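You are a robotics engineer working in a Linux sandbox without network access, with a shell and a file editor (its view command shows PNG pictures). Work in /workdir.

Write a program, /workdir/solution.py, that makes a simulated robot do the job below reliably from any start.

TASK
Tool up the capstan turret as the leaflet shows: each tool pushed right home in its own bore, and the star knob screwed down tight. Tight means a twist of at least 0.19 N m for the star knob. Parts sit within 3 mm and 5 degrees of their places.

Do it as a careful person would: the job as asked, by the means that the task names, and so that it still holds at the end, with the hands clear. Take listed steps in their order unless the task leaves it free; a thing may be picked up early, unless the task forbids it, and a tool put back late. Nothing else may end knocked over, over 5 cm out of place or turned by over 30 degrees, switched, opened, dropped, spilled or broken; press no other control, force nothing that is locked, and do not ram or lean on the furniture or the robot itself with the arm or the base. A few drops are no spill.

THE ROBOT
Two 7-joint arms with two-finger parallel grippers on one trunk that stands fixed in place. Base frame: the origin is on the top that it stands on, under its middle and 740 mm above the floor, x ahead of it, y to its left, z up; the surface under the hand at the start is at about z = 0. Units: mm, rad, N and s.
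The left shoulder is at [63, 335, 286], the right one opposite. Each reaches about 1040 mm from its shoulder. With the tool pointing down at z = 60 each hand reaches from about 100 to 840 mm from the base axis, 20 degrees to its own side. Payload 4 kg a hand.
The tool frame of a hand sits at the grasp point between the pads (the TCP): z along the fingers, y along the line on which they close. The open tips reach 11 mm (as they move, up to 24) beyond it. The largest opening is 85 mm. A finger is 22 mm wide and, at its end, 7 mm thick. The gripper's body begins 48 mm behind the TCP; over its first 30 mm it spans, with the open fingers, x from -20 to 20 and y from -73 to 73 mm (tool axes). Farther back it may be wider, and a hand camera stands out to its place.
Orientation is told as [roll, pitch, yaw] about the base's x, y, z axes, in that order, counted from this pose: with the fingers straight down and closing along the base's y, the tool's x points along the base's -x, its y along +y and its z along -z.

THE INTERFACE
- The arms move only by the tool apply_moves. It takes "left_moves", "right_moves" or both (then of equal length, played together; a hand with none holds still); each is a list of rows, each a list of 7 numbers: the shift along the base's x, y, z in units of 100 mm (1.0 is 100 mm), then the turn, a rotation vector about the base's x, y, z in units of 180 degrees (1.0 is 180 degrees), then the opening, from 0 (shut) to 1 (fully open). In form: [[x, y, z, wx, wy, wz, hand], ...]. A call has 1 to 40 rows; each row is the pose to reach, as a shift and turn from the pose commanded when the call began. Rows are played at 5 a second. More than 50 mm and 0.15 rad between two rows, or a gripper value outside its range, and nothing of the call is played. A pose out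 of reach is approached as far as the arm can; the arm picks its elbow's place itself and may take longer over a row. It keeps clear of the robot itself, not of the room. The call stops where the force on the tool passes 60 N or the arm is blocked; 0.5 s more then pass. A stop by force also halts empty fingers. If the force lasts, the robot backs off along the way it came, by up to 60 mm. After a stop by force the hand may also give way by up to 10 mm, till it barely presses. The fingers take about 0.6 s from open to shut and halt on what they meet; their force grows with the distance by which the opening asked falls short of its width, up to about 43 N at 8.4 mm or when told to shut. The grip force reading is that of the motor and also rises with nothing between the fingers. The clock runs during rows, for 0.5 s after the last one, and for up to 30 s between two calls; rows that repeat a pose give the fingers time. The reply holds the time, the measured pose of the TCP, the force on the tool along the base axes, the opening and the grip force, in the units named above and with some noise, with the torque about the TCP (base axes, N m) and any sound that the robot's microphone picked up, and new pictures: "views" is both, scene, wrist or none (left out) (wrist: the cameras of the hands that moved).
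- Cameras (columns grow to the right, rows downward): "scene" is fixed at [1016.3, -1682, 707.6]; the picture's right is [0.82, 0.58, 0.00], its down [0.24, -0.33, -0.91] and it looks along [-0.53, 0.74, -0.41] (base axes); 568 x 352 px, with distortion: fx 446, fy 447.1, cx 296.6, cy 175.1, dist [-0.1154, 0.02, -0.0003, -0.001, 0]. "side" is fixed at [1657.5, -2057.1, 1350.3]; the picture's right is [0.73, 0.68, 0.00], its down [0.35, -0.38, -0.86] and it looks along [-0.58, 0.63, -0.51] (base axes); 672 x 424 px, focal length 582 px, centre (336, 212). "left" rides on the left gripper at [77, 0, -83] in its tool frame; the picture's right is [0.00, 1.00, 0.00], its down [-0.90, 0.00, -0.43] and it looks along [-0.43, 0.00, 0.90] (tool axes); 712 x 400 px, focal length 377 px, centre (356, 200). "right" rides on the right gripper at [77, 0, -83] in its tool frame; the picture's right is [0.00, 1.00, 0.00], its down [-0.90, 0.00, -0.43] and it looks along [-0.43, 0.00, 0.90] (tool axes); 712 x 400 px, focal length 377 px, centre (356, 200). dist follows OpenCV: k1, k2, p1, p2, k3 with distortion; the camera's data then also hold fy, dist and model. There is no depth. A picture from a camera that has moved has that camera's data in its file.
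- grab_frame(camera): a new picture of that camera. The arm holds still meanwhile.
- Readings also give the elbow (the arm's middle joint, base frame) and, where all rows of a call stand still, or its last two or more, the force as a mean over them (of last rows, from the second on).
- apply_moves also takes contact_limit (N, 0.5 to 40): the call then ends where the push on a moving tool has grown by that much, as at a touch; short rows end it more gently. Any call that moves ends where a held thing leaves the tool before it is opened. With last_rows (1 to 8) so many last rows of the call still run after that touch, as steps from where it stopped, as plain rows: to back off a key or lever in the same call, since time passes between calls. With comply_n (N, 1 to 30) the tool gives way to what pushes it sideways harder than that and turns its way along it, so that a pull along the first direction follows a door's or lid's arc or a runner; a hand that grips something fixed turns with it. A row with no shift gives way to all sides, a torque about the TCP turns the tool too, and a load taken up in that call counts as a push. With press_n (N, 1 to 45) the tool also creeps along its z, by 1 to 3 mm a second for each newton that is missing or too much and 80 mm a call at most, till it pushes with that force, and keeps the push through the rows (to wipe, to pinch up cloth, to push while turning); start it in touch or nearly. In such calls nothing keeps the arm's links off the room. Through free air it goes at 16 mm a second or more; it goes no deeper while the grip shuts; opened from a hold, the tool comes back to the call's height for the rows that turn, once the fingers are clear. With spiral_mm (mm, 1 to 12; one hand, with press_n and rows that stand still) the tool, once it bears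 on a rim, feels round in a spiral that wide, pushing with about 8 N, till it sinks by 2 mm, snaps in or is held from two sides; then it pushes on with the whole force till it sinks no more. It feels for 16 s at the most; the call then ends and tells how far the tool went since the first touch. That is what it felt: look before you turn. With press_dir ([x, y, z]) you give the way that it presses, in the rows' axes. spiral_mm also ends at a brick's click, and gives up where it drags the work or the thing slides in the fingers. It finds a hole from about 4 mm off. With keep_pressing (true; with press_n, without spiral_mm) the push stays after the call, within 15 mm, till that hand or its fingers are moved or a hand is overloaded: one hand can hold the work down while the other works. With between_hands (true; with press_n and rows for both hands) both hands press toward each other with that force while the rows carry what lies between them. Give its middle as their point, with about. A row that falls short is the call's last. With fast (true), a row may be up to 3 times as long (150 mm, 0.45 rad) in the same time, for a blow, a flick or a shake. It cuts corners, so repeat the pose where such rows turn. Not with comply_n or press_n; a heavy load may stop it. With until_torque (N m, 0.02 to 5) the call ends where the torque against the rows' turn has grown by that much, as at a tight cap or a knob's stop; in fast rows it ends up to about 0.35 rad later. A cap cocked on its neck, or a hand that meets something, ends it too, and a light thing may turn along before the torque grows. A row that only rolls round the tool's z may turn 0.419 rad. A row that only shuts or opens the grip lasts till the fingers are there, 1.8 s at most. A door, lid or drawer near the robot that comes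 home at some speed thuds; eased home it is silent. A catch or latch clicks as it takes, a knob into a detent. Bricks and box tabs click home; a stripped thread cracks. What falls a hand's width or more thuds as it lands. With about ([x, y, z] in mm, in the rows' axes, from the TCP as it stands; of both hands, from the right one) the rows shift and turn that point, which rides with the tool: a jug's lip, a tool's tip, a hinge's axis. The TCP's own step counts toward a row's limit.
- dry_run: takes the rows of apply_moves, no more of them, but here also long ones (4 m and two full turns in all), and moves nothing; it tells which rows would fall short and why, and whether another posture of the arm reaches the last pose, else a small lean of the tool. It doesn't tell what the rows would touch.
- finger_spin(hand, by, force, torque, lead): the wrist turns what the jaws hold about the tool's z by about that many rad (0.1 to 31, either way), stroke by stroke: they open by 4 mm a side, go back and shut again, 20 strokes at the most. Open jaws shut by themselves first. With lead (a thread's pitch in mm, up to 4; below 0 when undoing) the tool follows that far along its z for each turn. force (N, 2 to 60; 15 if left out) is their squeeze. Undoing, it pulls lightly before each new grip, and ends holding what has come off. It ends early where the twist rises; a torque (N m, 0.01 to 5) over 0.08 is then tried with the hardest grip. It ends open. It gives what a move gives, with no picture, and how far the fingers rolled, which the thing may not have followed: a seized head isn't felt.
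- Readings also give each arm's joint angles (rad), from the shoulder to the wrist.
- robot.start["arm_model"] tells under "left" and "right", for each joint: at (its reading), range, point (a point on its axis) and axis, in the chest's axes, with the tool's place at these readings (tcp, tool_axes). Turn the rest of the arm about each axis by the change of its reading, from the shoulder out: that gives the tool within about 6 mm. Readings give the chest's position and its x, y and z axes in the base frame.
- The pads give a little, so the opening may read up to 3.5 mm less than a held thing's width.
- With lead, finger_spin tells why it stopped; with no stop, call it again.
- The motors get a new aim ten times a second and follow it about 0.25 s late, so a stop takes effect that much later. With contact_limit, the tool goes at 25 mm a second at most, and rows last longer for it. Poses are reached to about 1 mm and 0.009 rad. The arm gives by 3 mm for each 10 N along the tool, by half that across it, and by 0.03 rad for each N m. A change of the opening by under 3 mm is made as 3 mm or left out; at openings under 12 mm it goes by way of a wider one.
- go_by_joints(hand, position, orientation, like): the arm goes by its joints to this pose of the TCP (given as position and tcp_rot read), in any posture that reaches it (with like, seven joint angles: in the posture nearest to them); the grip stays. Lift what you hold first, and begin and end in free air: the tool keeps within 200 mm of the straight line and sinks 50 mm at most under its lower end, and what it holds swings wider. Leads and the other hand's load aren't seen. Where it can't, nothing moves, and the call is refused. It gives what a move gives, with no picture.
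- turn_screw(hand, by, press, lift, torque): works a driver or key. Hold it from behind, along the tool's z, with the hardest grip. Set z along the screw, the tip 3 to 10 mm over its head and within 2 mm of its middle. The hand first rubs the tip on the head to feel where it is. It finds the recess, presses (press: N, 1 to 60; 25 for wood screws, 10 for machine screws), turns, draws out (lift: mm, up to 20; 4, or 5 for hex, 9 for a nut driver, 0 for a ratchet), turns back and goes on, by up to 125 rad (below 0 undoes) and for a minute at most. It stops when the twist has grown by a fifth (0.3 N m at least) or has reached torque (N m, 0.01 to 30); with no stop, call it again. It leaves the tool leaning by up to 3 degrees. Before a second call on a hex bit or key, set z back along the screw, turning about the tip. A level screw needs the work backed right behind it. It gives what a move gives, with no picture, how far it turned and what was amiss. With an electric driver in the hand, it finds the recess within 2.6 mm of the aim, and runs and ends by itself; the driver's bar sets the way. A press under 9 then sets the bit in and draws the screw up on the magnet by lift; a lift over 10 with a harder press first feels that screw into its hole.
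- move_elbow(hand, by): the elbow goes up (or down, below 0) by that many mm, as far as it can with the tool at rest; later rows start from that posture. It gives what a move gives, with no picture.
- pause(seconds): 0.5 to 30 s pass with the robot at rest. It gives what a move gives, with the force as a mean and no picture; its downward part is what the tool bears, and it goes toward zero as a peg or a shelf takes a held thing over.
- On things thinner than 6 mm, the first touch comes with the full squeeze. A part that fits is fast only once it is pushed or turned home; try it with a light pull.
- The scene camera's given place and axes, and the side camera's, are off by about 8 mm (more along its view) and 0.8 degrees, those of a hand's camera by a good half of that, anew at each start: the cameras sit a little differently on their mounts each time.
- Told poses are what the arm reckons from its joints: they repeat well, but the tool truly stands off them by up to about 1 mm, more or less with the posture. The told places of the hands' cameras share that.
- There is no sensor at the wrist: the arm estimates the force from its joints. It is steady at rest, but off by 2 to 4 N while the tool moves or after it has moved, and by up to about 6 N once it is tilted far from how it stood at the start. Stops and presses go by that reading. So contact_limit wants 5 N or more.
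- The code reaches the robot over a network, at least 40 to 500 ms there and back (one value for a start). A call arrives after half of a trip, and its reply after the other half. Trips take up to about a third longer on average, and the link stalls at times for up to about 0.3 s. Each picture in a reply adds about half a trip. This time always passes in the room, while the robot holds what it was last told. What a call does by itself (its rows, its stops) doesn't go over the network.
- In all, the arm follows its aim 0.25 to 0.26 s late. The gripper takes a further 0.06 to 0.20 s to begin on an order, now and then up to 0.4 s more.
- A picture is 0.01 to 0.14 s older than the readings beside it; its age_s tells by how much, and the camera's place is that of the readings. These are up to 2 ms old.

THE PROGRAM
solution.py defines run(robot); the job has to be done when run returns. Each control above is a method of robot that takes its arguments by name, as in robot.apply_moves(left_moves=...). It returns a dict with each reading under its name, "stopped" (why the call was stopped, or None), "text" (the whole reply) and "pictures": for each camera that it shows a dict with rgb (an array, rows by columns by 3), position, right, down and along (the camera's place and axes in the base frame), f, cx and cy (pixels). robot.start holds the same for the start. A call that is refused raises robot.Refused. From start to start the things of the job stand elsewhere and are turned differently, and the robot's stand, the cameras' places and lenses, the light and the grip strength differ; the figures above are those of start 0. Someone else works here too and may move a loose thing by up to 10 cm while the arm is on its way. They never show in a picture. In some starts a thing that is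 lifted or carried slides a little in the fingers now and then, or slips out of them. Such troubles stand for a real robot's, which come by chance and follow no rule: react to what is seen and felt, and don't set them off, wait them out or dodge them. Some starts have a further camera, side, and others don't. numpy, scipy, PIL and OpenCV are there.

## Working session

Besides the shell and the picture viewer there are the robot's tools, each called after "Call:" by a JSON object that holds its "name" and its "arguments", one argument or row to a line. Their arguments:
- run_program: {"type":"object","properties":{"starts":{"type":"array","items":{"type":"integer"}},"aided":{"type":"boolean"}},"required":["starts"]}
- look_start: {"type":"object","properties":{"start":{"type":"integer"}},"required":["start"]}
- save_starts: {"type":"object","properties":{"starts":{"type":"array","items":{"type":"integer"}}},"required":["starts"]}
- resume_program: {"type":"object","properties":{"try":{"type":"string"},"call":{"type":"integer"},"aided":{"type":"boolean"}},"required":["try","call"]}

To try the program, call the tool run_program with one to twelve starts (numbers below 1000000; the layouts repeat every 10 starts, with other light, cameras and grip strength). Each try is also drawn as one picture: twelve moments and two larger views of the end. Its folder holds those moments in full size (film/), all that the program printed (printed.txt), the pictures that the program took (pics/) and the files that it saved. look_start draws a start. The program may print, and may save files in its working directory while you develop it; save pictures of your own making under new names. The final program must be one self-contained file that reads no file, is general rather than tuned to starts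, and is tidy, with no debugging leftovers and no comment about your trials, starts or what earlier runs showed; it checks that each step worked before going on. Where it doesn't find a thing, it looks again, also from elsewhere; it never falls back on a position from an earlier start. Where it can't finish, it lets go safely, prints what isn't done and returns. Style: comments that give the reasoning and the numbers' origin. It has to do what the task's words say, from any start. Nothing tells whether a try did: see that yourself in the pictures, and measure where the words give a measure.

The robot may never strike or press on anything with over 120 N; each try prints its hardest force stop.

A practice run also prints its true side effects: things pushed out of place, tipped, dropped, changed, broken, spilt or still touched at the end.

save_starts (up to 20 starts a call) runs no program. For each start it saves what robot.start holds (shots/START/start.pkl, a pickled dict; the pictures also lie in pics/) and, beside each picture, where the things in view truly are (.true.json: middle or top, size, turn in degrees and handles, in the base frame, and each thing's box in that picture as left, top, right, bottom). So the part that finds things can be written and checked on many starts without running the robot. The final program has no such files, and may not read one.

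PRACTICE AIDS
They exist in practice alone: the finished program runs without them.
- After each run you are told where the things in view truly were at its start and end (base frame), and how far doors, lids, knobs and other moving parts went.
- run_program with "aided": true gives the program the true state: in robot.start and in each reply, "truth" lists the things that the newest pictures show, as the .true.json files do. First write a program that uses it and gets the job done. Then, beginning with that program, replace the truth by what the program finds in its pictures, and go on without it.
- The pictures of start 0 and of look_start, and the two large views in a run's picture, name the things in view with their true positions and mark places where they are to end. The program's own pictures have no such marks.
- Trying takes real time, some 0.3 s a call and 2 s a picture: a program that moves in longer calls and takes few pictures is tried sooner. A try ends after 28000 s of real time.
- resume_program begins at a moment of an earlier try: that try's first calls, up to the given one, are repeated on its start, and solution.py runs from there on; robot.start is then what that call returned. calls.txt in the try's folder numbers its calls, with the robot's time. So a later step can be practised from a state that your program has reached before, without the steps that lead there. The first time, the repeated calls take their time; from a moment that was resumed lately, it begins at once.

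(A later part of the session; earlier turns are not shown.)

```bash
cd /workdir && cat src/i_hands.py src/j_job.py
```

```text
# ------------------------------------------------------------------- handling

TOUCH = 7.0  # N: a push that stands out from the arm's own error of 2 to 4 N
IN_VIEW = 0.4  # the support of a thing whose edges are where they should be


class Hands:
    """Taking hold of things, carrying them and letting them go."""

    def __init__(self, robot):
        self.arm, self.other = Arm(robot, "right"), Arm(robot, "left")
        self.scout = Scout(robot, self.arm, self.other)
        self.held = self.grasp = self.look = None
        self.keep_off = []  # places that the turret will need

    def begin(self, planner):
        """Make a plan and go to its start. The robot may turn down a pose that
        the model allows; that one is barred, and the plan is made again."""
        arm, balls = self.arm, hand_balls(width_of(self.held) if self.held else OPEN)
        if self.held:
            balls = np.vstack([balls, carried(part_balls(self.held), self.grasp)])
        for _ in range(8):
            plan = planner()
            if plan is None:
                break
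            if arm.travel(plan.posture, plan.path[0], self.scout.solids() + [CLUTTER], balls):
                arm.settle(plan.path[0])
                if arm.reaches(plan.path):
                    return plan
            arm.barred.append(plan.path[0])
        return None

    def rise(self):
        self.arm.reach(descents(self.arm.aim)[0])

    def close_on(self, name, frame, grasp):
        """From above a part, with open fingers: see that it is still there, and grip it."""
        arm, scout, picture = self.arm, self.scout, self.scout.shoot()
        found = fit(name, frame, [picture], [1.5, 1.5, 0.3, 0, 0, 0.02], (2.5, 1.5, 0.8),
                    scout.past_turret(frame))
        if found.support < IN_VIEW - 0.05 or np.linalg.norm(difference(frame, found.frame)[0]) > 3:
            raise Trouble(f"the {name} is not where it was")
        hand = found.frame @ inverse(grasp)
        arm.grip(width_of(name) + SLACK)
        arm.move(descents(hand)[0])
        if arm.move(hand, 5, contact_limit=TOUCH + 3) and np.linalg.norm(difference(arm.pose, hand)[0]) > 2.5:
            raise Trouble(f"the fingers met something beside the {name}")
        arm.grip(0)
        if abs(arm.width - width_of(name)) > 5.5:
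            arm.grip(width_of(name) + SLACK)
            raise Trouble(f"the fingers did not close on the {name} as they should")
        self.held, self.grasp = name, inverse(arm.pose) @ found.frame
        self.grasp[1, 3] = grasp[1, 3]  # the pads centre it

    def pick(self, name, goals):
        """Pick up a loose part so that it can go to one of the goals. False if no grasp allows that."""
        scout, frame = self.scout, self.scout.loose[name]
        plan = self.begin(lambda: plan_pick(self.arm, name, frame, goals, scout.solids([name])))
        if plan is None:
            return False
        self.close_on(name, frame, plan.grasp)
        del scout.loose[name]
        self.look = scout.held_part(name, self.grasp, scout.shoot()).frame
        self.rise()
        return True

    def watch(self, picture):
        """Follow the held part if it has slid. One picture is unsure by a mm along
        its line of sight, so only a clear change from the first look counts."""
        found, points = self.scout.held_part(self.held, self.look, picture), part_balls(self.held)[:, :3]
        if self.arm.width < 3 or found.support < IN_VIEW - 0.05:
            raise Trouble(f"the {self.held} has slipped")
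        if np.linalg.norm(place(found.frame, points) - place(self.look, points), axis=1).mean() > 1.5:
            self.grasp, self.look = found.frame @ inverse(self.look) @ self.grasp, found.frame

    def carry(self, goals):
        plan = self.begin(lambda: pair(self.arm, self.held, self.grasp[None], np.zeros(1), goals, self.scout.solids()))
        if plan is None:
            raise Trouble(f"the {self.held} can't be brought to its place as it is held")
        return plan

    def let_go(self):
        name, self.held = self.held, None
        self.arm.grip(max(self.arm.width + 2, width_of(name)) + SLACK - 2)
        self.rise()
        self.arm.grip(OPEN)

    def resting_places(self, name, near, above=3):
        """Goals a little above free spots; the rest of the way down is felt."""
        scout = self.scout
        spots = scout.free_spots(name, [scout.turret[:3, 3], *self.keep_off])
        if not len(spots):
            raise Trouble(f"there is no room to lay the {name} down")
        costs = np.linalg.norm(spots - near, axis=1) / 200
        return rest_goals(self.arm, name, spots + above * Z, costs, scout.solids([name]))

    def lower(self, height):
        """Go down till the held part is felt to rest, slowly from this height on, and leave it there."""
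        arm = self.arm
        if not arm.move(shifted(arm.aim, -max(height - 12, 0) * Z), 5, contact_limit=TOUCH):
            arm.move(shifted(arm.aim, -50 * Z), 1.3, contact_limit=TOUCH - 1)
        if arm.width < 3:
            raise Trouble(f"the {self.held} has slipped")
        self.scout.loose[self.held] = arm.pose @ self.grasp
        self.let_go()

    def lay_down(self, goals):
        path = self.carry(goals).path
        if not self.arm.move(path[1], 5, contact_limit=TOUCH):
            return self.lower(path[1, 2, 3] - path[-1, 2, 3])
        self.lower(0)

    def move_aside(self, name):
        """Lay a loose part where it is out of the way and easy to take. False if the fingers can't get at it."""
        goals = self.resting_places(name, self.scout.loose[name][:3, 3])
        if not self.pick(name, goals):
            return False
        self.lay_down(goals)
        return True

    def take_hold(self, name, end):
        """Grip a part on the turret, to move it to another frame."""
        scout, start = self.scout, self.scout.turret @ self.scout.mounted[name]
        plan = self.begin(lambda: plan_shove(self.arm, name, start, end, scout.solids([name])))
        if plan is None:
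            raise Trouble(f"the fingers find no way to the {name}")
        self.close_on(name, start, plan.grasp)

    def recover(self):
        """After a step that failed: get the hand up, empty and open."""
        arm, name = self.arm, self.held
        arm.aim = arm.pose
        if name and (arm.width < 3 or name in self.scout.mounted):
            self.scout.last_seen[name] = (arm.pose @ self.grasp)[:3, 3]
            self.held = None
            arm.grip(width_of(name) + SLACK)
        up = unit(descents(arm.aim)[0, :3, 3] - arm.aim[:3, 3])
        arm.move(shifted(arm.aim, up * np.clip(165 - arm.aim[2, 3], 0, HOVER)))
        if self.held:
            try:
                self.lay_down(self.resting_places(name, arm.aim[:3, 3], 20))
            except Trouble:
                if not self.held or arm.width < 3:
                    raise
                self.lower(arm.pose[2, 3] - 45)  # wherever it is: better than to let it fall
        arm.grip(OPEN)


# -------------------------------------------------------------------- the job

HOME = 1.5  # mm that a part may be seen off its place; 3 are allowed
WHEELS_LEVEL = np.radians(3)  # 5 degrees are allowed
TIGHT = 0.7  # N m: the knob is then at its stop, well over the 0.19 asked; the reading is good to 0.1
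LEFT_OVER = 38.0  # mm that the turret may end from where it stood; 50 are allowed


class Job(Hands):
    def __init__(self, robot):
        super().__init__(robot)
        self.origin = None  # where the turret stood
        self.done = set()

    def retry(self, step, tries):
        """Run a step till it works. Returns whether it did."""
        for _ in range(tries):
            try:
                if not self.scout.turret_sure:
                    self.scout.refit_turret()
                step()
                return True
            except Trouble as why:
                print(f"{why}; trying again")
            for _ in range(3):
                try:
                    self.recover()
                    break
                except Trouble as why:
                    print(f"{why}; trying again")
        return False

    def prepare(self):
        """Park the left hand, out of the right one's way, and look around."""
        park = pose([450, 450, 330], FINGERS_DOWN)
        q, cost = self.other.model.postures(park)
        self.other.travel(q[cost.argmin()], park, [BENCH, *TRUNK, *self.arm.solids()], hand_balls(OPEN))
        self.scout.survey()
        self.origin = self.scout.turret[:3, 3]

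    # The turret isn't fixed, and may stand so close to the arm's own base that the
    # hand can't get at all its bores. It is then drawn out, and pushed back at the end.

    def sweeps(self, shift, solids):
        """Whether the turret would meet one of the solids if it went so far and a little farther."""
        turret, edge = self.scout.turret, np.vstack([rim(*SLIDE[:3], z, 12)[0] for z in (8, 20)])
        way = between(turret, shifted(turret, shift + 10 * unit(shift)), 10, 1)
        return clearance(solids, way, np.pad(edge, ((0, 0), (0, 1)))).min() < 8

    def room_wanted(self):
        """The least shift of the turret after which the hand gets at all of it, or None."""
        scout, arm = self.scout, self.arm
        fixed = scout.solids([TURRET, *scout.loose])

        def roomy(turret):
            return all(accessible(arm, name, turret, fixed + turret_solids(turret)) for name in [*TOOLS, KNOB])

        if roomy(scout.turret):
            return None
        out = unit((scout.turret[:3, 3] - arm.model.shoulder) * [1, 1, 0])
        for distance in range(20, 161, 20):
            for way in about(Z, np.array([0, -0.4, 0.4])) @ out:
                shift = way * (distance + 10)  # it comes to stand within 10 mm of the aim
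                corners = place(scout.turret, grid(SLIDE[:2], [-SLIDE[2], SLIDE[2]], 0)) + shift
                if (not self.sweeps(shift, fixed[1:]) and scout.bare(corners).any()
                        and roomy(shifted(scout.turret, way * distance))):
                    return shift
        return None

    def make_room(self):
        scout, arm = self.scout, self.arm
        for _ in range(3):
            shift = self.room_wanted()
            if shift is None:
                return
            self.keep_off = [scout.turret[:3, 3] + shift]
            for name in list(scout.loose):
                if self.sweeps(shift, part_solids(name, scout.loose[name])):
                    scout.locate(name)
                    self.move_aside(name)
            plan = self.begin(lambda: plan_haul(arm, scout.turret, shift, scout.solids([TURRET])))
            if plan is None:
                raise Trouble("the fingers find no way behind the turret")
            scout.turret_sure = False
            arm.grip(FORK)
            if arm.move(plan.path[3], 5, contact_limit=TOUCH + 3):
                raise Trouble("the fingers met something behind the turret")
            arm.move(plan.path[4], 4, contact_limit=40)
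            scout.turret = shifted(scout.turret, (difference(plan.path[3], arm.pose)[0] - 6 * unit(shift)) * [1, 1, 0])
            arm.move(shifted(arm.aim, -20 * unit(shift)))
            arm.aim = arm.pose
            self.rise()
            arm.grip(OPEN)
            scout.refit_turret()

    def put_back(self):
        """Push the turret back by its own tools. Each is pushed along its bore, so it stays
        home; the two that point most nearly the right way make up any direction."""
        scout, arm = self.scout, self.arm
        for _ in range(4):
            offset = (scout.turret[:3, 3] - self.origin) * [1, 1, 0]
            if np.linalg.norm(offset) < LEFT_OVER + 6 or len(self.done) <= len(TOOLS):
                return
            back = offset - LEFT_OVER * unit(offset)
            names = sorted(TOOLS, key=lambda name: -seat(scout.turret, name)[:3, 0] @ back)[:2]
            shares = np.linalg.solve(np.transpose([seat(scout.turret, name)[:2, 0] for name in names]), back[:2])
            name, start = names[shares.argmax()], seat(scout.turret, names[shares.argmax()])
            shift = -start[:3, 0] * shares.max()
            self.take_hold(name, shifted(scout.turret @ scout.mounted[name], shift))
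            scout.turret_sure, before = False, arm.pose
            arm.move(shifted(arm.aim, shift + 4 * unit(shift)), 3, contact_limit=30)
            scout.turret = shifted(scout.turret, difference(before, arm.pose)[0] * [1, 1, 0])
            arm.move(shifted(arm.aim, -2 * unit(shift)))
            self.let_go()
            scout.refit_turret()

    def fetch(self, name, goals):
        """Pick up a part for these goals, by way of a better place if need be."""
        scout = self.scout
        for _ in range(4):
            scout.locate(name)
            if self.pick(name, goals):
                return
            if not accessible(self.arm, name, scout.turret, scout.solids([name])):
                crowded = goals.frames[0] @ pose(60 * X)
            elif self.move_aside(name):
                continue
            else:
                crowded = scout.loose[name]
            apart = {other: np.linalg.norm((frame - crowded)[:2, 3]) for other, frame in scout.loose.items()
                     if other != name}
            other = min(apart, key=apart.get, default=None)
            if other is None or apart[other] > 150:
                break
            scout.locate(other)
            self.move_aside(other)
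        raise Trouble(f"no grasp brings the {name} to its place")

    def aim_at(self, goal):
        """Look at the held part and the turret in one picture, so that the errors of
        camera and arm drop out. Returns where a goal on the turret is seen."""
        scout, picture = self.scout, self.scout.shoot()
        self.watch(picture)
        found = scout.turret_in([picture], self.held, self.grasp)
        if len(found.matches[0].points) < 45:  # the camera looks past it
            return goal
        if found.support < IN_VIEW:
            scout.turret_sure = False
            raise Trouble("the turret is not where it was")
        return found.frame @ inverse(scout.turret) @ goal

    def gap(self, goal):
        """How far the held tool is, along its axis, from this frame."""
        return (inverse(goal) @ self.arm.pose @ self.grasp)[0, 3]

    def advance(self, goal, gap, step, force):
        """Push the held tool along its bore, to this gap or till the force has grown so much."""
        self.arm.move(shifted(self.arm.aim, goal[:3, 0] * (gap - self.gap(goal))), step, contact_limit=force)

    def insert(self, name):
        """Bring the held tool before its bore and push it in."""
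        arm, goal = self.arm, self.carry(bore_goals(self.scout.turret, name)).goal

        def hand(gap):
            return goal @ pose(gap * X) @ inverse(self.grasp)

        self.aim_at(goal)
        if arm.move(hand(SHANK_LENGTH + READY), 5, contact_limit=TOUCH + 3):
            raise Trouble(f"the {name} met something before its bore")
        goal = self.aim_at(goal)
        arm.settle(hand(SHANK_LENGTH + 4))
        self.advance(goal, 18, 1.5, TOUCH + 1)
        for width in (2.5, 4):
            if self.gap(goal) > 22:  # on the rim, or wedged at the mouth
                arm.move(arm.aim, rest=2, press_n=10, spiral_mm=width, press_dir=(-goal[:3, 0]).tolist())
        if self.gap(goal) > 22:
            arm.move(hand(SHANK_LENGTH + READY))
            self.scout.turret_sure = False
            raise Trouble(f"the {name} did not find its bore")
        self.scout.mounted[name] = inverse(self.scout.turret) @ goal
        self.push_home(goal)

    def push_home(self, goal):
        """Push the held tool in till its shoulder bears. The last mm go slowly, for
        a stop comes 0.25 s late and the turret slides at about 16 N."""
        if self.gap(goal) > 4:
            self.advance(goal, 3, 3, TOUCH + 4)
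        self.advance(goal, -4, 0.6, TOUCH + 2)
        self.let_go()

    def offsets(self, name):
        """How far a part stands off its place, and the slant of the knurler's wheels."""
        if name == KNOB:
            return self.scout.mounted[name][2, 3] - HEX_TOP, 0
        off = inverse(seat(pose(), name)) @ self.scout.mounted[name]
        return off[0, 3], wrap(np.arctan2(off[2, 1], off[1, 1]), np.pi) * (name == KNURLER)

    def inspect(self, name):
        """Look at a part on the turret from two sides, and return its offsets."""
        scout, pictures = self.scout, []
        frame = scout.turret @ scout.mounted[name]
        for _ in range(2):  # the knurler's wheels and the knob's height show best at a slant
            side = frame[:3, 0] * (2 if name in (KNURLER, KNOB) else 0.5)
            pictures.append(scout.view(middle(name, frame), 180, pictures, side, turned=name == KNOB))
        found = scout.turret_in(pictures)
        if found.support < IN_VIEW:
            scout.turret_sure = False
            raise Trouble("the turret is not where it was")
        scout.turret = found.frame
        support, scout.mounted[name] = scout.mounted_part(name, pictures)
        if support < IN_VIEW:
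            del scout.mounted[name]
            scout.last_seen[name] = frame[:3, 3]
            raise Trouble(f"the {name} is not in its place")
        return self.offsets(name)

    def fit_tool(self, name):
        scout = self.scout
        if name not in scout.mounted:
            self.fetch(name, bore_goals(scout.turret, name))
            self.insert(name)
        for _ in range(6):
            gap, slant = self.inspect(name)
            if gap < HOME and abs(slant) < WHEELS_LEVEL:
                self.done.add(name)
                return
            turned = scout.turret @ scout.mounted[name] @ pose(axes=about(X, -np.clip(slant, -0.7, 0.7)))
            home = turned @ pose(-gap * X)
            self.take_hold(name, home)
            self.arm.move(turned @ inverse(self.grasp), 6)
            self.push_home(home)
        raise Trouble(f"the {name} does not go home")

    def fit_tools(self):
        scout, failures = self.scout, dict.fromkeys(TOOLS, 0)
        while todo := [name for name in TOOLS if name not in self.done and failures[name] < 5]:
            # Those that lie next to the turret go first: they may be in the way of the others.
            name = min(todo, key=lambda name: (failures[name], np.linalg.norm(
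                scout.loose.get(name, pose(1e4 * Z))[:3, 3] - scout.turret[:3, 3])))
            failures[name] += not self.retry(lambda: self.fit_tool(name), 1)

    def set_knob(self):
        """Bring the held knob over the stud and lower it till it is felt to sit there."""
        scout, arm = self.scout, self.arm
        goal = self.carry(stud_goals(scout.turret)).goal

        def hand(height):
            return shifted(goal, (STUD_TOP - HEX_TOP + height) * Z) @ inverse(self.grasp)

        self.aim_at(goal)
        if arm.move(hand(20), 5, contact_limit=TOUCH + 3):
            raise Trouble("the star knob met something above the stud")
        goal = self.aim_at(goal)
        arm.settle(hand(5))
        arm.move(hand(-4), 1, contact_limit=TOUCH - 1)
        scout.mounted[KNOB] = inverse(scout.turret) @ goal

    def spin(self):
        """Run the held knob down its thread: 5 turns, of which a call makes about 2."""
        arm = self.arm
        for _ in range(4):
            if "twist" in arm.call("finger_spin", hand=arm.side, by=25, force=20, torque=0.3, lead=THREAD_PITCH)["text"]:
                break
        self.let_go()

    def tighten(self):
        """Turn the knob on in small steps. Returns whether the wrist has felt it come tight."""
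        arm = self.arm
        knob, rest = arm.aim @ self.grasp, arm.reading("wrist_torque")[2]
        for angle in np.arange(0.01, 0.35, 0.01):
            arm.move(knob @ pose(axes=about(Z, -angle)) @ inverse(self.grasp), rest=1)
            twist = arm.reading("wrist_torque")[2] - rest
            if twist > TIGHT:
                break
        # The arm gives by 0.03 rad for each N m: take that back before the fingers open.
        arm.move(knob @ pose(axes=about(Z, 0.03 * twist - angle)) @ inverse(self.grasp))
        self.let_go()
        return twist > TIGHT

    def fit_knob(self):
        scout = self.scout
        if KNOB not in scout.mounted:
            self.fetch(KNOB, stud_goals(scout.turret))
            self.set_knob()
            self.spin()
        for _ in range(5):
            gap, _ = self.inspect(KNOB)
            self.take_hold(KNOB, scout.turret @ scout.mounted[KNOB] @ pose(axes=about(Z, -0.35)))
            if gap > HOME:
                self.spin()
            elif self.tighten():
                self.done.add(KNOB)
                return
        raise Trouble("the star knob does not come tight")

    def look_over(self):
        """See that all still holds; this also takes the hand well clear."""
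        scout = self.scout
        pictures = scout.refit_turret()
        for name in self.done & set(TOOLS):
            support, frame = scout.mounted_part(name, pictures)
            if support < IN_VIEW - 0.1 or (inverse(seat(pose(), name)) @ frame)[0, 3] > HOME + 0.5:
                self.done.remove(name)
                self.retry(lambda: self.fit_tool(name), 2)
        scout.view(scout.turret[:3, 3] + 70 * Z, 330, turned=True)

    def work(self):
        if self.retry(self.prepare, 2):
            self.retry(self.make_room, 4)
            self.fit_tools()
            self.retry(self.fit_knob, 6)
            self.retry(self.put_back, 3)
            self.retry(self.look_over, 2)


def run(robot):
    job = Job(robot)
    job.work()
    missing = [name for name in [*TOOLS, KNOB] if name not in job.done]
    print("not done: " + ", ".join(missing) if missing else "all six tools are home and the star knob is tight")
```

```bash
cd /workdir && cat src/g_scout.py
```

```text
# -------------------------------------------------------------------- looking

# The part of the bench that the right hand reaches: from x, to x, from y, to y.
REACH = (-20, 520, -1170, 230)
# Loose things on a board stand up to 53 mm high, and may not be where they were.
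CLUTTER = Box(pose(), (-2000, -2000, 0), (2000, 2000, 55))
SEEN, SURE = 0.3, 0.42  # scores of a part that may be there, and of one that is


def bench_spots(step, x_from=REACH[0]):
    return grid(np.arange(x_from, REACH[1], step), np.arange(*REACH[2:], step), 0)


def middle(name, frame):
    return place(frame, (9 * X if name in TOOLS else STAR_MIDDLE * Z)[None])[0]


def levelled(name, frame, boards):
    """A part that is measured to lie nearly flat on the bench or a board does so exactly."""
    rest = resting(name, frame[None, :3, 3], boards)[0]
    rest[2] = min((rest[2] - BOARD_TOP, rest[2], rest[2] + BOARD_TOP), key=lambda z: abs(z - frame[2, 3]))
    axis = frame[:3, 0 if name in TOOLS else 2]
    spin = np.cross(axis, unit(axis * [1, 1, 0]) if name in TOOLS else Z * np.sign(axis[2]))
    if np.linalg.norm(spin) < 0.022 and abs(rest[2] - frame[2, 3]) < 1.6:
        return pose(rest, turn(spin) @ frame[:3, :3])
    return frame


class Scout:
    """Looks with the right hand's camera and keeps what is known of the bench."""

    def __init__(self, robot, arm, other):
        self.robot, self.arm, self.other = robot, arm, other
        self.camera = Camera(robot.start["pictures"][arm.side])
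        self.turret, self.leaflets, self.boards = None, [], []
        self.loose, self.mounted = {}, {}  # frames in the base frame, and in the turret's
        self.last_seen, self.overview, self.turret_sure = {}, [], True
        self.lookouts = lookouts()

    def screens(self):
        """What stands high enough to hide a part from above."""
        return [self.arm.column, self.other.column, *TRUNK[:3], *map(leaflet_solid, self.leaflets)]

    def solids(self, without=()):
        solids = [BENCH, *TRUNK, *self.other.solids(), *map(leaflet_solid, self.leaflets)]
        solids += [Box(board, (*np.negative(BOARD_HALF), 0), (*BOARD_HALF, BOARD_TOP)) for board in self.boards]
        frames = dict(self.loose)
        if self.turret is not None and TURRET not in without:
            solids += turret_solids(self.turret)
            frames |= {name: self.turret @ frame for name, frame in self.mounted.items()}
        return solids + [solid for name, frame in frames.items() if name not in without
                         for solid in part_solids(name, frame)]

    def shoot(self):
        data = self.robot.grab_frame(camera=self.arm.side)["pictures"][self.arm.side]
        return Picture(data, self.camera, self.screens())

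    def go(self, hands, costs):
        """Bring the open hand to the best of these poses that it can get to."""
        solids, balls = self.solids() + [CLUTTER], hand_balls(OPEN)
        cost, q = self.arm.rate(hands[:, None], solids, balls, 20)
        cost += costs + 0.25 * np.abs(q - self.arm.joints) @ [1, 1, 1, 1, 1, 1, 0.4]
        for i in np.argsort(cost)[:25]:
            if np.isfinite(cost[i]) and self.arm.travel(q[i], hands[i], solids, balls):
                return i
        raise Trouble("the hand finds no place to look from")

    def sweep(self, cells, want, most):
        """Yield pictures from above, each of as many wanted cells as can be."""
        eyes = self.lookouts @ LENS
        local = place(inverse(eyes), cells)
        seen = self.camera.shows(self.camera.pixels(local), 30) & (np.linalg.norm(local, axis=-1) < 600)
        seen &= in_sight(eyes[:, None, :3, 3], cells, self.screens())
        seen[~np.isfinite(self.arm.model.postures(self.lookouts)[1].min(1))] = False
        for _ in range(most):
            gain = seen @ want
            i = self.go(self.lookouts, -8 * gain / gain.max())
            want = np.where(seen[i], want / 20, want)
            seen[i] = False
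            yield self.shoot()

    def view(self, target, distance, earlier=(), side=0 * Z, turned=False):
        """A close picture, from another side than the earlier ones. A steep one
        is best, for the bench glares at a slant."""
        hands = vantages(self.camera, target, distance)
        eyes = (hands @ LENS)[:, :3, 3]
        sides, others = unit(eyes - target), self.screens()
        if not turned and self.turret is not None:
            others += turret_solids(self.turret)
        costs = 6 * np.abs(sides[:, 2] - 0.9) - 3 * sides @ side
        for offset in np.vstack([0 * Z, 30 * heading(np.arange(4) * np.pi / 2)]):
            costs += 3 * ~in_sight(eyes, target + offset + 20 * Z * turned, others)
        for picture in earlier:
            apart = np.linalg.norm(sides - unit(picture.told[:3, 3] - target), axis=1)
            costs += 6 * np.clip(1 - apart / 0.75, 0, 1)
            if turned:  # the mount shows only between pictures with the hand turned
                costs += 4 * np.clip(hands[:, :3, 1] @ picture.told[:3, 0], 0, 1)
        self.go(hands, costs)
        return self.shoot()

    def survey(self):
        """Find the turret and all that lies about, and calibrate the camera."""
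        cells = bench_spots(42, -80) + 20 * Z
        for count, picture in enumerate(self.sweep(cells, np.ones(len(cells)), 20), 1):
            self.overview.append(picture)
            if count >= 9 and self._find_turret():
                break
        else:
            raise Trouble("the turret is not to be found")
        self.boards = find_fixture(BOARD, self.overview, bench_spots(14, 100), 2)
        self._find_leaflet()
        for picture in self.overview:
            picture.screen(self.screens())
        best = dict.fromkeys([*TOOLS, KNOB], SURE)
        for name in best:
            for picture in self.overview:
                score, frame = find_part(name, picture, self.spots(name), self.boards)
                if score > best[name]:
                    best[name], self.loose[name] = score, frame

    def _find_leaflet(self):
        spots = grid(np.arange(-120, 140, 10), np.arange(-1100, -100, 12), 0)
        self.leaflets = find_fixture(LEAFLET, self.overview, spots)

    def _find_turret(self):
        self._find_leaflet()
        for frame in find_fixture(TURRET, self.overview, bench_spots(10, 60)):
            self.turret, close = frame, []
            for _ in range(5):
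                close.append(self.view(frame[:3, 3] + 70 * Z, 220, close, turned=True))
            self.turret, support = calibrate(self.camera, close, frame)
            self.overview += close
            if support > 0.55:
                return True
        self.turret = None
        return False

    def spots(self, name, around=None, radius=135, wrong=()):
        """Where a loose part may lie: not in the turret, nor where another part lies."""
        spots = bench_spots(4)
        if around is not None:
            spots = spots[np.linalg.norm((spots - around)[:, :2], axis=1) < radius]
        taken = turret_solids(self.turret) + [Rod(at - 50 * Z, at + 50 * Z, 15) for at in wrong]
        if name == KNOB:  # any dark body passes for it at a glance
            taken += [solid for other, frame in self.loose.items() if other != KNOB
                      for solid in part_solids(other, frame)[:2]]
        return spots[np.min([solid.distance(spots + 22 * Z) for solid in taken], 0) > 3]

    def search(self, name, around, wrong):
        """Look all over the bench for a part, first about where it last was."""
        cells = bench_spots(42) + 20 * Z
        want = np.ones(len(cells))
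        if around is not None:
            want += 30 * np.exp(-(np.linalg.norm(cells - around, axis=1) / 130) ** 2)
        best = 0, None
        for picture in self.sweep(cells, want, 18):
            found = find_part(name, picture, self.spots(name, wrong=wrong), self.boards)
            best = max(best, found, key=lambda f: f[0])
            if best[0] > SURE + 0.05:
                break
        if best[0] < SEEN:
            raise Trouble(f"the {name} is not to be found")
        self.loose[name] = best[1]

    def notice(self, picture, around, without):
        """Keep track of the other loose parts that a close picture shows."""
        for name in [*TOOLS, KNOB]:
            if name != without and name not in self.mounted:
                score, frame = find_part(name, picture, self.spots(name, around), self.boards)
                known = self.loose.get(name)
                if score > SURE + 0.05 and (known is None or np.linalg.norm(
                        middle(name, frame) - middle(name, known)) > 6):
                    self.loose[name] = frame

    def locate(self, name):
        """A loose part's frame, closely, from two fresh pictures that agree."""
        around, wrong = self.last_seen.pop(name, None), []
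        for _ in range(4):
            if name not in self.loose:
                self.search(name, around, wrong[1:])
            taken, last = [], None
            for _ in range(4):
                around = middle(name, self.loose[name])
                # The knurler's wheels show how it has rolled, but only from the front.
                taken.append(self.view(around, 190, taken[-2:], self.loose[name][:3, 0] * (name == KNURLER)))
                self.notice(taken[-1], around, name)
                score, frame = find_part(name, taken[-1], self.spots(name, around), self.boards)
                if score < SEEN - 0.05:
                    if last is None and len(taken) > 1:
                        break
                    continue
                self.loose[name] = frame
                if last is not None:
                    score, frame = fit_part(name, frame, [last, taken[-1]], closely=True)
                    if score > SURE - 0.05:
                        self.loose[name] = levelled(name, frame, self.boards)
                        return self.loose[name]
                last = taken[-1]
            wrong.append(middle(name, self.loose.pop(name)))
        raise Trouble(f"the {name} can't be made out")

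    def refit_turret(self):
        """Find the turret anew after it has moved: near its last place, else anywhere."""
        cells, steps = bench_spots(42) + 20 * Z, np.arange(-39, 40, 3)
        for _ in range(3):
            known, close = self.turret, []
            for _ in range(3):
                close.append(self.view(known[:3, 3] + 70 * Z, 250, close, turned=True))
                turns = known @ pose(axes=about(Z, np.radians(np.arange(-24, 25, 2))))
                start = snap(TURRET, turns, grid(steps, steps, 0), close[-2:])[0]
                self.turret = fit(TURRET, start, close[-2:], LEVEL).frame
                if len(close) > 1 and self.turret_in(close[-2:]).support > 0.55:
                    self.turret_sure = True
                    return close[-2:]
            want = 1 + 30 * np.exp(-(np.linalg.norm(cells - known[:3, 3], axis=1) / 150) ** 2)
            self.turret = [*find_fixture(TURRET, list(self.sweep(cells, want, 5)), bench_spots(10, 60)), known][0]
        raise Trouble("the turret can't be made out")

    def bare(self, points):
        """Whether the overview shows the green of the bench at these points."""
        samples = [picture.sample("bench", points) for picture in self.overview]
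        return np.max([value * shown for value, shown in samples], 0) > 0.5

    def free_spots(self, name, keep_off):
        """Where a part can be laid down: flat all round for 90 mm, in case it
        rolls, clear of all else, and at a distance that suits the arm."""
        spots = bench_spots(25)
        reach = np.linalg.norm((spots - self.arm.model.shoulder)[:, :2], axis=1)
        spots = resting(name, spots[(reach > 270) & (reach < 650)], self.boards)
        others = self.solids([name])[1:] + [Rod(at - 50 * Z, at + 200 * Z, 130) for at in keep_off]
        gap = np.min([solid.distance(spots * [1, 1, 0] + 30 * Z) for solid in others
                      if solid.centre[2] > BOARD_TOP], 0)
        for radius in (90, 65, 45):
            around = spots[:, None] + np.vstack([r * heading(np.arange(12) * np.pi / 6) for r in (radius / 2, radius)])
            floor = resting(KNOB, around.reshape(-1, 3), self.boards).reshape(around.shape)
            flat = ((floor[..., 2] == 0) & self.bare(floor)).all(1)
            if radius < 50:  # the boards come last: they have ribs
                flat |= (floor[..., 2] > 0).all(1)
            fine = np.flatnonzero(flat & (gap > radius + 20))
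            if len(fine) >= 5:
                break
        return spots[fine[::len(fine) // 30 + 1]]

    def held_part(self, name, grasp, picture):
        """Where a part sits in the hand. It may have slid in the plane of the pads."""
        hand, half = self.arm.pose, width_of(name) / 2

        def keep(_, points, pixels):  # the pads hide its flanks, and what lies behind them
            x, y, _ = place(grasp, points).T
            inside = ((pixels > 4) & (pixels < self.camera.size - 4)).all(-1)
            return inside & ((x > 13) | (np.abs(y) < half - 5))

        pads = pose((finger_tip(2 * half) - 10) * Z)
        tips = pads @ pose(axes=about(Y, np.radians(np.arange(-20, 21, 2.5)))) @ inverse(pads)
        steps = np.arange(-9, 9.1, 1.5)
        starts = [hand @ grasp, *snap(name, hand @ tips @ grasp, grid(steps, 0, steps) @ hand[:3, :3].T, [picture], 2, keep)]
        spread = [3, 3, 3, 0.05, 0.05, 0.05] if name == KNOB else [3, 1, 3, 0.1 * (name == KNURLER), 0.05, 0.02]
        fits = [fit(name, start, [picture], spread, (1.5, 1, 0.6, 0.4), keep) for start in starts]
        best = fits[np.argmax([f.support for f in fits] + np.array([0.03, 0, 0]))]
        return Fit(inverse(hand) @ best.frame, best.support, best.matches)

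    def turret_in(self, pictures, held=None, grasp=None):
        """The turret near its known frame, past the tools in it and what the hand holds."""
        hiding = [solid for name, frame in self.mounted.items() for solid in part_solids(name, self.turret @ frame)]
        if held:
            hiding += part_solids(held, self.arm.pose @ grasp)

        def keep(picture, points, pixels):
            free = in_sight(picture.frame()[:3, 3], place(self.turret, points), hiding, np.arange(4, 200, 6))
            return free & picture.shows(pixels) & (pixels[:, 1] < 0.58 * self.camera.size[1] if held else True)

        return fit(TURRET, self.turret, pictures, [3, 3, 0.7, 0, 0, 0.03], (4, 2, 1, 0.6), keep)

    def mounted_part(self, name, pictures):
        """A part at or near its place on the turret: (score from 0 to 1, its frame in the turret's)."""
        if name == KNOB:
            starts = self.turret @ pose(HEX_TOP * Z, about(Z, np.radians(np.arange(0, 60, 4))))
            shifts, spread = grid(0, 0, np.arange(0, 13)), [1, 1, 3, 0.01, 0.01, 0.1]
        else:
            rolls = np.radians(np.arange(0, 180, 6) if name == KNURLER else [0])
            starts = seat(self.turret, name) @ pose(axes=about(X, rolls))
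            shifts = np.outer(np.arange(0, SHANK_LENGTH), starts[0, :3, 0])
            spread = [3, 0.7, 0.7, 0.1 * (name == KNURLER), 0.01, 0.01]
        start = snap(name, starts, shifts, pictures)[0]
        found = fit(name, start, pictures, spread, (1.5, 1, 0.7), self.past_turret(start))
        return found.support, inverse(self.turret) @ found.frame

    def past_turret(self, frame):
        """Tells which edges of a part at this frame the turret's hexagon doesn't hide."""
        def keep(picture, points, pixels):
            free = in_sight(picture.frame()[:3, 3], place(frame, points), turret_solids(self.turret)[:3], RAY_STEPS)
            return free & picture.shows(pixels)

        return keep
```

```bash
cd /workdir && cat src/f_vision.py
```

```text
# --------------------------------------------------------------------- vision
# Each thing is first found roughly by its colours, then fitted by its edges.

def rim(x0, x1, half, z, step):
    """Points round a level rectangle, with the directions of its sides."""
    return polygon(np.array([(x0, -half, z), (x1, -half, z), (x1, half, z), (x0, half, z)]), step)


def polygon(corners, step):
    sides = [segment(a, b, step) for a, b in zip(corners, np.roll(corners, -1, axis=0))]
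    return np.concatenate(sides, 1)


def segment(a, b, step):
    n = max(int(np.linalg.norm(b - a) / step), 1)
    return np.stack([a + (b - a) * (np.arange(n)[:, None] + 0.5) / n, np.tile(unit(b - a), (n, 1))])


def leaflet_face(across, up):
    return grid(0, across, up) @ about(Y, -LEAFLET_LEAN).T + LEAFLET_FOOT * Z


def patches(name):
    """What a thing looks like from above: (kind of surface, weight, points in its frame)."""
    ring = heading(np.arange(12) * np.pi / 6)
    if name == TURRET:
        return [("light", 2, np.vstack([ring * 44, ring[::2] * 20]) + HEX_TOP * Z),
                ("grey", 2, rim(SLIDE[0] + 7, SLIDE[1] - 7, SLIDE[2] - 7, SLIDE[3], 30)[0]),
                ("ground", 2, rim(SLIDE[0] - 16, SLIDE[1] + 16, SLIDE[2] + 16, 12, 30)[0])]
    if name == BOARD:
        x, y = BOARD_HALF
        return [("wood", 1, rim(12 - x, x - 12, y - 12, BOARD_TOP, 40)[0]),
                ("bench", 1, rim(-12 - x, x + 12, y + 12, 3, 40)[0])]
    if name == LEAFLET:
        across, sides = np.linspace(-1, 1, 9) * (LEAFLET_HALF - 14), np.array([-1, 1])
        return [("light", 1, leaflet_face(across, [12, 60])), ("bench", 1, grid(14, across, 0)),
                ("light", 1, leaflet_face(sides * (LEAFLET_HALF - 14), [12, 50, 90])),
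                ("ground", 1, leaflet_face(sides * (LEAFLET_HALF + 14), [12, 50, 90]))]
    if name == KNOB:
        return [("dark", 2, np.vstack([ring * 18, ring[::2] * 8]) + KNOB_TOP * Z),
                ("ground", 2, ring * 31 + 19 * Z)]
    tool = TOOLS[name]
    r, back = tool.radius, np.array([(0, -0.5, 0.87), Z, (0, 0.5, 0.87)])

    def top(places, radius):
        return (grid(places, 0, 0)[:, None] + radius * back).reshape(-1, 3)

    return [(tool.colour, 3, np.vstack([top([6, 9, 12], r), grid(9, [-0.8 * r, 0.8 * r], 0.6 * r)])),
            ("dark" if tool.colour == "white" else "plain", 1, top([19, 23, 27], r)),
            ("light", 2, top([-24, -19, -14], SHANK_R)),
            ("ground", 1, np.vstack([grid([-25, -18], [-14, 14], 0), grid(-37, [-4, 4], 0)])),
            ("ground", 1, grid([5, 12, 27], [-1.2 * r - 3, 1.2 * r + 3], 0))]


def likeness(name, frames, pictures):
    """From 0 to 1, how well the colours agree with the thing at each of these frames."""
    if name in TOOLS:  # its colours are the same however it has rolled
        frames = along(frames[..., :3, 3], frames[..., :3, 0])
    score = weights = 0
    for kind, weight, local in patches(name):
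        points = place(frames, local)
        samples = [picture.sample(kind, points) for picture in pictures]
        looks = sum(shown for _, shown in samples)
        # What no picture shows counts against it, but less than a wrong colour.
        mean = (sum(value * shown for value, shown in samples) + 0.03) / (looks + 0.1)
        score, weights = score + weight * np.log(mean.mean(-1) + 0.02), weights + weight
    return np.exp(score / weights)


def turned_outline(pieces, rims, eye):
    """The contours of pieces turned about the x axis, and their rims at (s, r)."""
    facing, off = np.arctan2(eye[2], eye[1]), np.hypot(eye[1], eye[2])

    def around(angle):
        return np.roll(heading(facing + angle), 1, axis=-1)

    lines = []
    for s0, r0, s1, r1 in pieces:
        graze = np.arccos(np.clip((r0 + (r1 - r0) / (s1 - s0) * (eye[0] - s0)) / off, -1, 1))
        lines += [segment(s0 * X + r0 * side, s1 * X + r1 * side, 2) for side in around([graze, -graze])]
    for s, r in rims:
        angles = np.linspace(-np.pi, np.pi, int(2 * r), endpoint=False)
        lines.append(np.stack([s * X + r * around(angles), around(angles + np.pi / 2)]))
    return np.concatenate(lines, 1)


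def unhidden(lines, pieces, eye):
    """The edge points that these turned pieces don't hide."""
    rays = lines[0] + unit(eye - lines[0]) * np.array(RAY_STEPS)[:, None, None]
    s, radius = np.reshape(pieces, (-1, 2)).T
    inside = np.hypot(rays[..., 1], rays[..., 2]) < np.interp(rays[..., 0], s, radius, 0, 0) - 0.05
    return lines[:, ~inside.any(0)]


def tool_outline(name, eye):
    """The rims at the shank's end and the shoulder show behind their chamfers."""
    tool, end, shoulder = TOOLS[name], 0.7 - SHANK_LENGTH, 0.5
    r, band = tool.radius, tool.radius + BAND_PROUD
    pieces = [(end, SHANK_R, shoulder, SHANK_R), (shoulder, r, BAND[0], r), (BAND[0], band, BAND[1], band),
              (BAND[1], r, tool.body, r), *tool.nose]
    rims = [(end, SHANK_R), (shoulder, r), (BAND[0], band), (BAND[1], band), (tool.body, r)]
    lines = [turned_outline(pieces, rims, eye)]
    for middle in np.outer([-1, 1], WHEEL_OFFSET * Y) if name == KNURLER else []:
        wheel = unhidden(turned_outline([WHEEL], [WHEEL[:2], WHEEL[2:]], eye - middle), [WHEEL], eye - middle)
        lines.append(wheel + [[middle], [0 * X]])
    return unhidden(np.concatenate(lines, 1), pieces, eye)


def knob_outline(eye):
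    """The contour of the star's rounded side, and the rim of its flat top."""
    angles = np.arange(72) * np.pi / 36
    star = (STAR_MEAN - STAR_WAVE * np.cos(6 * angles))[:, None] * heading(angles)
    outward = np.cross(unit(np.roll(star, -1, axis=0) - np.roll(star, 1, axis=0)), Z)
    # In section the side is half an ellipse; the contour is where the line of sight grazes it.
    sight = eye - star - STAR_MIDDLE * Z
    graze = unit(np.column_stack([np.abs(sight[:, 2]), -np.sign(sight[:, 2]) * (sight * outward).sum(1)]) * STAR_SIDE)
    out, up = ((graze - [1, 0]) * STAR_SIDE).T
    rings = [star + out[:, None] * heading(angles) + np.outer(STAR_MIDDLE + up, Z)]
    if eye[2] > KNOB_TOP:
        rings.append((star * STAR_TOP_SHARE + KNOB_TOP * Z)[::2])
    return np.concatenate([[ring, unit(np.roll(ring, -1, axis=0) - np.roll(ring, 1, axis=0))] for ring in rings], 1)


RAY_STEPS = (0.6, 1.5, 3, 6, 10, 15, 22, 30, 40, 55, 70)


def outline(name, eye):
    """Points on the edges of a thing that show from this eye, with the edges'
    directions, all in the thing's frame."""
    if name in TOOLS:
        return tool_outline(name, eye)
    if name == KNOB:
        return knob_outline(eye)
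    if name == BOARD:
        points, tangents = rim(-BOARD_HALF[0], *BOARD_HALF, BOARD_TOP, 10)
        return np.stack([points, tangents])
    if name == LEAFLET:
        left, left_up, right, right_up = leaflet_face([-LEAFLET_HALF, LEAFLET_HALF], [0, 200])
        return np.concatenate([segment(a, b, 10) for a, b in ((left, left_up), (left, right), (right, right_up))], 1)
    corners = HEX_EDGE[0] / np.cos(np.pi / 6) * heading((np.arange(6) + 0.5) * np.pi / 3) + HEX_EDGE[1] * Z
    lines = np.concatenate([polygon(corners, 3), rim(*SLIDE, 12), rim(*PLATE, 12)], 1)
    return lines[:, in_sight(eye, lines[0], turret_solids(pose()), RAY_STEPS)]


Match = namedtuple("Match", "picture points pixels normals clear")


def drawn(name, frame, picture, keep=None):
    """The edges of a thing as a picture should show them: points in the thing's
    frame, pixels and normals. keep(picture, points, pixels) tells which of them to use."""
    points, tangents = outline(name, place(inverse(frame), picture.frame()[None, :3, 3])[0])
    pixels = picture.pixels(place(frame, points))
    ahead = picture.pixels(place(frame, points + 0.1 * tangents)) - pixels + 1e-9
    use = keep(picture, points, pixels) if keep else picture.shows(pixels)
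    return points[use], pixels[use], unit(ahead[use, ::-1] * [1, -1])


def snap(name, frames, shifts, pictures, count=1, keep=None):
    """Of these frames, each moved by all the shifts, those that lie best on the pictures' edges."""
    scores = np.zeros((len(frames), len(shifts)))
    for score, frame in zip(scores, frames):
        for picture in pictures:
            points, _, normals = (values[::2] for values in drawn(name, frame, picture, keep))
            pixels = picture.pixels(place(frame, points) + shifts[:, None])
            score += picture.edginess(pixels, normals).sum(-1) / max(len(points), 20)
    return [shifted(frames[i], shifts[scores[i].argmax()]) for i in np.argsort(-scores.max(1))[:count]]


def match(name, frame, picture, reach, keep=None):
    """Pair the edges of a thing with those that the picture has within `reach` mm."""
    points, pixels, normals = drawn(name, frame, picture, keep)
    if not len(points):
        return Match(picture, points, pixels, normals, np.zeros(0))
    scale = picture.camera.f / np.linalg.norm(place(frame, points) - picture.frame()[:3, 3], axis=1).mean()
    offsets, clear = picture.edges(pixels, normals, max(reach * scale, 1.5))
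    return Match(picture, points, pixels + offsets[:, None] * normals, normals, clear)


def misses(matches, frame, mount=None):
    """How many pixels each edge point of the thing lies off its partner."""
    return np.concatenate([((m.picture.pixels(place(frame, m.points), mount) - m.pixels) * m.normals).sum(-1)
                           for m in matches])


def solve(errors, weights, start, spread, tolerance):
    """The numbers that make the errors least, held to 0 +- spread. Errors
    beyond the tolerance count less and less."""
    x = start / spread
    for _ in range(3):
        now = errors(x * spread)
        slopes = np.stack([errors((x + step) * spread) - now for step in 1e-3 * np.eye(len(x))]) / 1e-3
        weighted = slopes * weights / (1 + (now / tolerance) ** 2) / 2
        x = x - np.linalg.solve(weighted @ slopes.T + np.eye(len(x)), weighted @ now + x)
    return x * spread


Fit = namedtuple("Fit", "frame support matches")


def fit(name, frame, pictures, spread, reaches=(4, 3, 2, 1.2, 0.8), keep=None):
    """Move a thing until its edges lie on those of the pictures. spread: how
    far it may be off, along and about its own axes. The support is the share
    of its edges that is found, in the picture that agrees least."""
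    x, spread = np.zeros(6), np.maximum(spread, 1e-6)
    for reach in reaches:
        matches = [match(name, nudged(frame, x), picture, reach, keep) for picture in pictures]
        clear = np.concatenate([m.clear for m in matches])
        x = solve(lambda x: misses(matches, nudged(frame, x)), clear, x, spread, max(reach, 0.7))
    frame = nudged(frame, x)
    support = [(m.clear / (1 + (misses([m], frame) / 1.3) ** 4)).sum() / max(len(m.clear), 30) for m in matches]
    return Fit(frame, min(support), matches)


def guesses(name, pictures, spots, count, apart):
    """The frames, above these spots, at which the colours speak most for the thing."""
    kind, _, local = patches(name)[0]
    middle = local.mean(0) if name in TOOLS or name == KNOB else 0 * Z
    if name not in (BOARD, LEAFLET):  # most spots fail at a glance
        glance = [picture.sample(kind, spots + local.mean(0)[2] * Z) for picture in pictures]
        spots = spots[sum(value * shown for value, shown in glance) > 0.35]
    yaws = {BOARD: np.arange(0, 180, 6), LEAFLET: np.arange(-30, 31, 5), KNOB: [0]}.get(name, np.arange(0, 360, 8))
    axes = about(Z, np.radians(yaws))
    frames = pose(spots[:, None] - axes @ (middle * [1, 1, 0]), axes).reshape(-1, 4, 4)
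    score, best = likeness(name, frames, pictures) if len(frames) else np.zeros(0), []
    while len(best) < count and score.max(initial=0) > 0.3:
        frame = frames[score.argmax()]
        best.append((frame, score.max()))
        alike = (frames[:, :3, 0] @ frame[:3, 0] > 0.5) | (name == BOARD)
        score[alike & (np.linalg.norm(frames[:, :3, 3] - frame[:3, 3], axis=1) < apart)] = 0
    return best


LEVEL = np.array([20, 20, 0, 0, 0, 0.2])  # the spread of a thing that stands on the bench
FREE = np.array([20, 20, 15, 0.03, 0.03, 0.2])


def find_fixture(name, pictures, spots, count=1):
    """The turret, the leaflet or the boards, from overview pictures."""
    found = []
    for frame, _ in guesses(name, pictures, spots, count + 3, 150 if name == BOARD else 25):
        shares = [p.shows(p.pixels(place(frame, patches(name)[0][2]))).mean() for p in pictures]
        showing = [p for p, share in zip(pictures, shares) if share >= 0.5 * max(shares)]
        frame = fit(name, frame, showing, LEVEL, (12, 8, 5, 3, 2)).frame
        score = likeness(name, frame, pictures)
        if name == TURRET:  # all grey, it has the same colours either way round
            score *= max(fit_turret(frame, picture).support for picture in showing) / 0.8
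        found.append((score, frame))
    return [frame for score, frame in sorted(found, key=lambda f: -f[0])[:count] if score > 0.55]


def fit_turret(frame, picture, spread=FREE):
    """The turret in one close picture, from a frame that may be 15 mm off."""
    tries = frame @ pose(grid(np.arange(-15, 16, 3), np.arange(-15, 16, 3), 0))
    starts = [frame, tries[likeness(TURRET, tries, [picture]).argmax()]]
    return max((fit(TURRET, start, [picture], spread, (8, 6, 4, 2, 1, 0.6)) for start in starts),
               key=lambda f: f.support)


def calibrate(camera, pictures, turret):
    """Find the camera's mount and the turret's frame together, from close
    pictures of the turret. Returns that frame and the support of the worst picture."""
    fits = [fit_turret(turret, picture) for picture in pictures]
    matches = [f.matches[0] for f in fits if f.support > 0.5]
    if len(matches) < 3:
        return turret, 0
    # The mount is off by about 5 mm and half a degree.
    x, spread = np.r_[np.zeros(6), camera.mount], np.r_[LEVEL + 1e-6, 5, 5, 5, 0.008, 0.008, 0.008]
    for tolerance in (30, 5, 2, 1):
        clear = np.concatenate([m.clear for m in matches])
        x = solve(lambda x: misses(matches, nudged(turret, x[:6]), x[6:]), clear / 4, x, spread, tolerance)
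    camera.mount = x[6:]
    result = fit(TURRET, nudged(turret, x[:6]), [m.picture for m in matches], LEVEL, (1.5, 1))
    return result.frame, result.support


def resting(name, spots, boards):
    """The frames' origins of a part that lies above these spots, on the bench or on a board."""
    floor = np.zeros(len(spots))
    for board in boards:
        floor[(np.abs(place(inverse(board), spots)[:, :2]) < BOARD_HALF).all(1)] = BOARD_TOP
    return spots * [1, 1, 0] + np.outer(floor + (TOOLS[name].radius if name in TOOLS else 0), Z)


def attitudes(name, frame, closely):
    """Ways in which a loose part may lie about this frame. A tool may lean on a
    board's edge. The knob stands, leans on its star or lies on its back."""
    if name in TOOLS:
        pitches = np.radians([-14, -7, 0, 7, 14] if closely else [0])
        turns = about(Z, np.radians(np.arange(-12, 13, 3)))[:, None] @ about(Y, pitches)
        middle = pose(9 * X)
        return along(frame[:3, 3], frame[:3, 0] * [1, 1, 0]) @ middle @ pose(axes=turns.reshape(-1, 3, 3)) @ inverse(middle)
    tilts = turn(np.vstack([0 * X, 0.63 * heading(np.arange(12) * np.pi / 6)]))
    turns = tilts[:, None] @ about(Z, np.radians(np.arange(0, 60, 12)))
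    middle = pose(STAR_MIDDLE * Z)
    return pose((frame @ middle)[:3, 3], turns.reshape(-1, 3, 3)) @ inverse(middle)


def fit_part(name, frame, pictures, closely=False):
    """A loose part near this frame: (score from 0 to 1, frame). Only pictures
    from two sides tell its height and its lean closely."""
    steps = np.arange(-6, 6.1, 1.5)
    shifts = grid(steps, steps, np.arange(-4, 7, 2) if closely else 0)
    starts = snap(name, attitudes(name, frame, closely), shifts, pictures, 3)
    if name == KNURLER:
        rolls = pose(axes=about(X, np.radians(np.arange(0, 180, 8))))
        starts = [snap(name, start @ rolls, np.zeros((1, 3)), pictures)[0] for start in starts]
    spread = [5, 5, 5, 0.1, 0.1, 0.2] if name == KNOB else [5, 5, 4, 0.2 * (name == KNURLER), 0.1, 0.1]
    fits = [fit(name, start, pictures, spread, (2, 1.5, 1, 0.7)) for start in starts]
    return max(((f.support * likeness(name, f.frame, pictures), f.frame) for f in fits), key=lambda f: f[0])


def find_part(name, picture, spots, boards):
    """A loose part in one picture, above one of the spots: (score from 0 to 1, frame)."""
    spots = resting(name, spots, boards)
    rough = guesses(name, [picture], spots[picture.shows(picture.pixels(spots))], 3, 20)
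    return max((fit_part(name, frame, [picture]) for frame, _ in rough), key=lambda f: f[0], default=(0, None))
```

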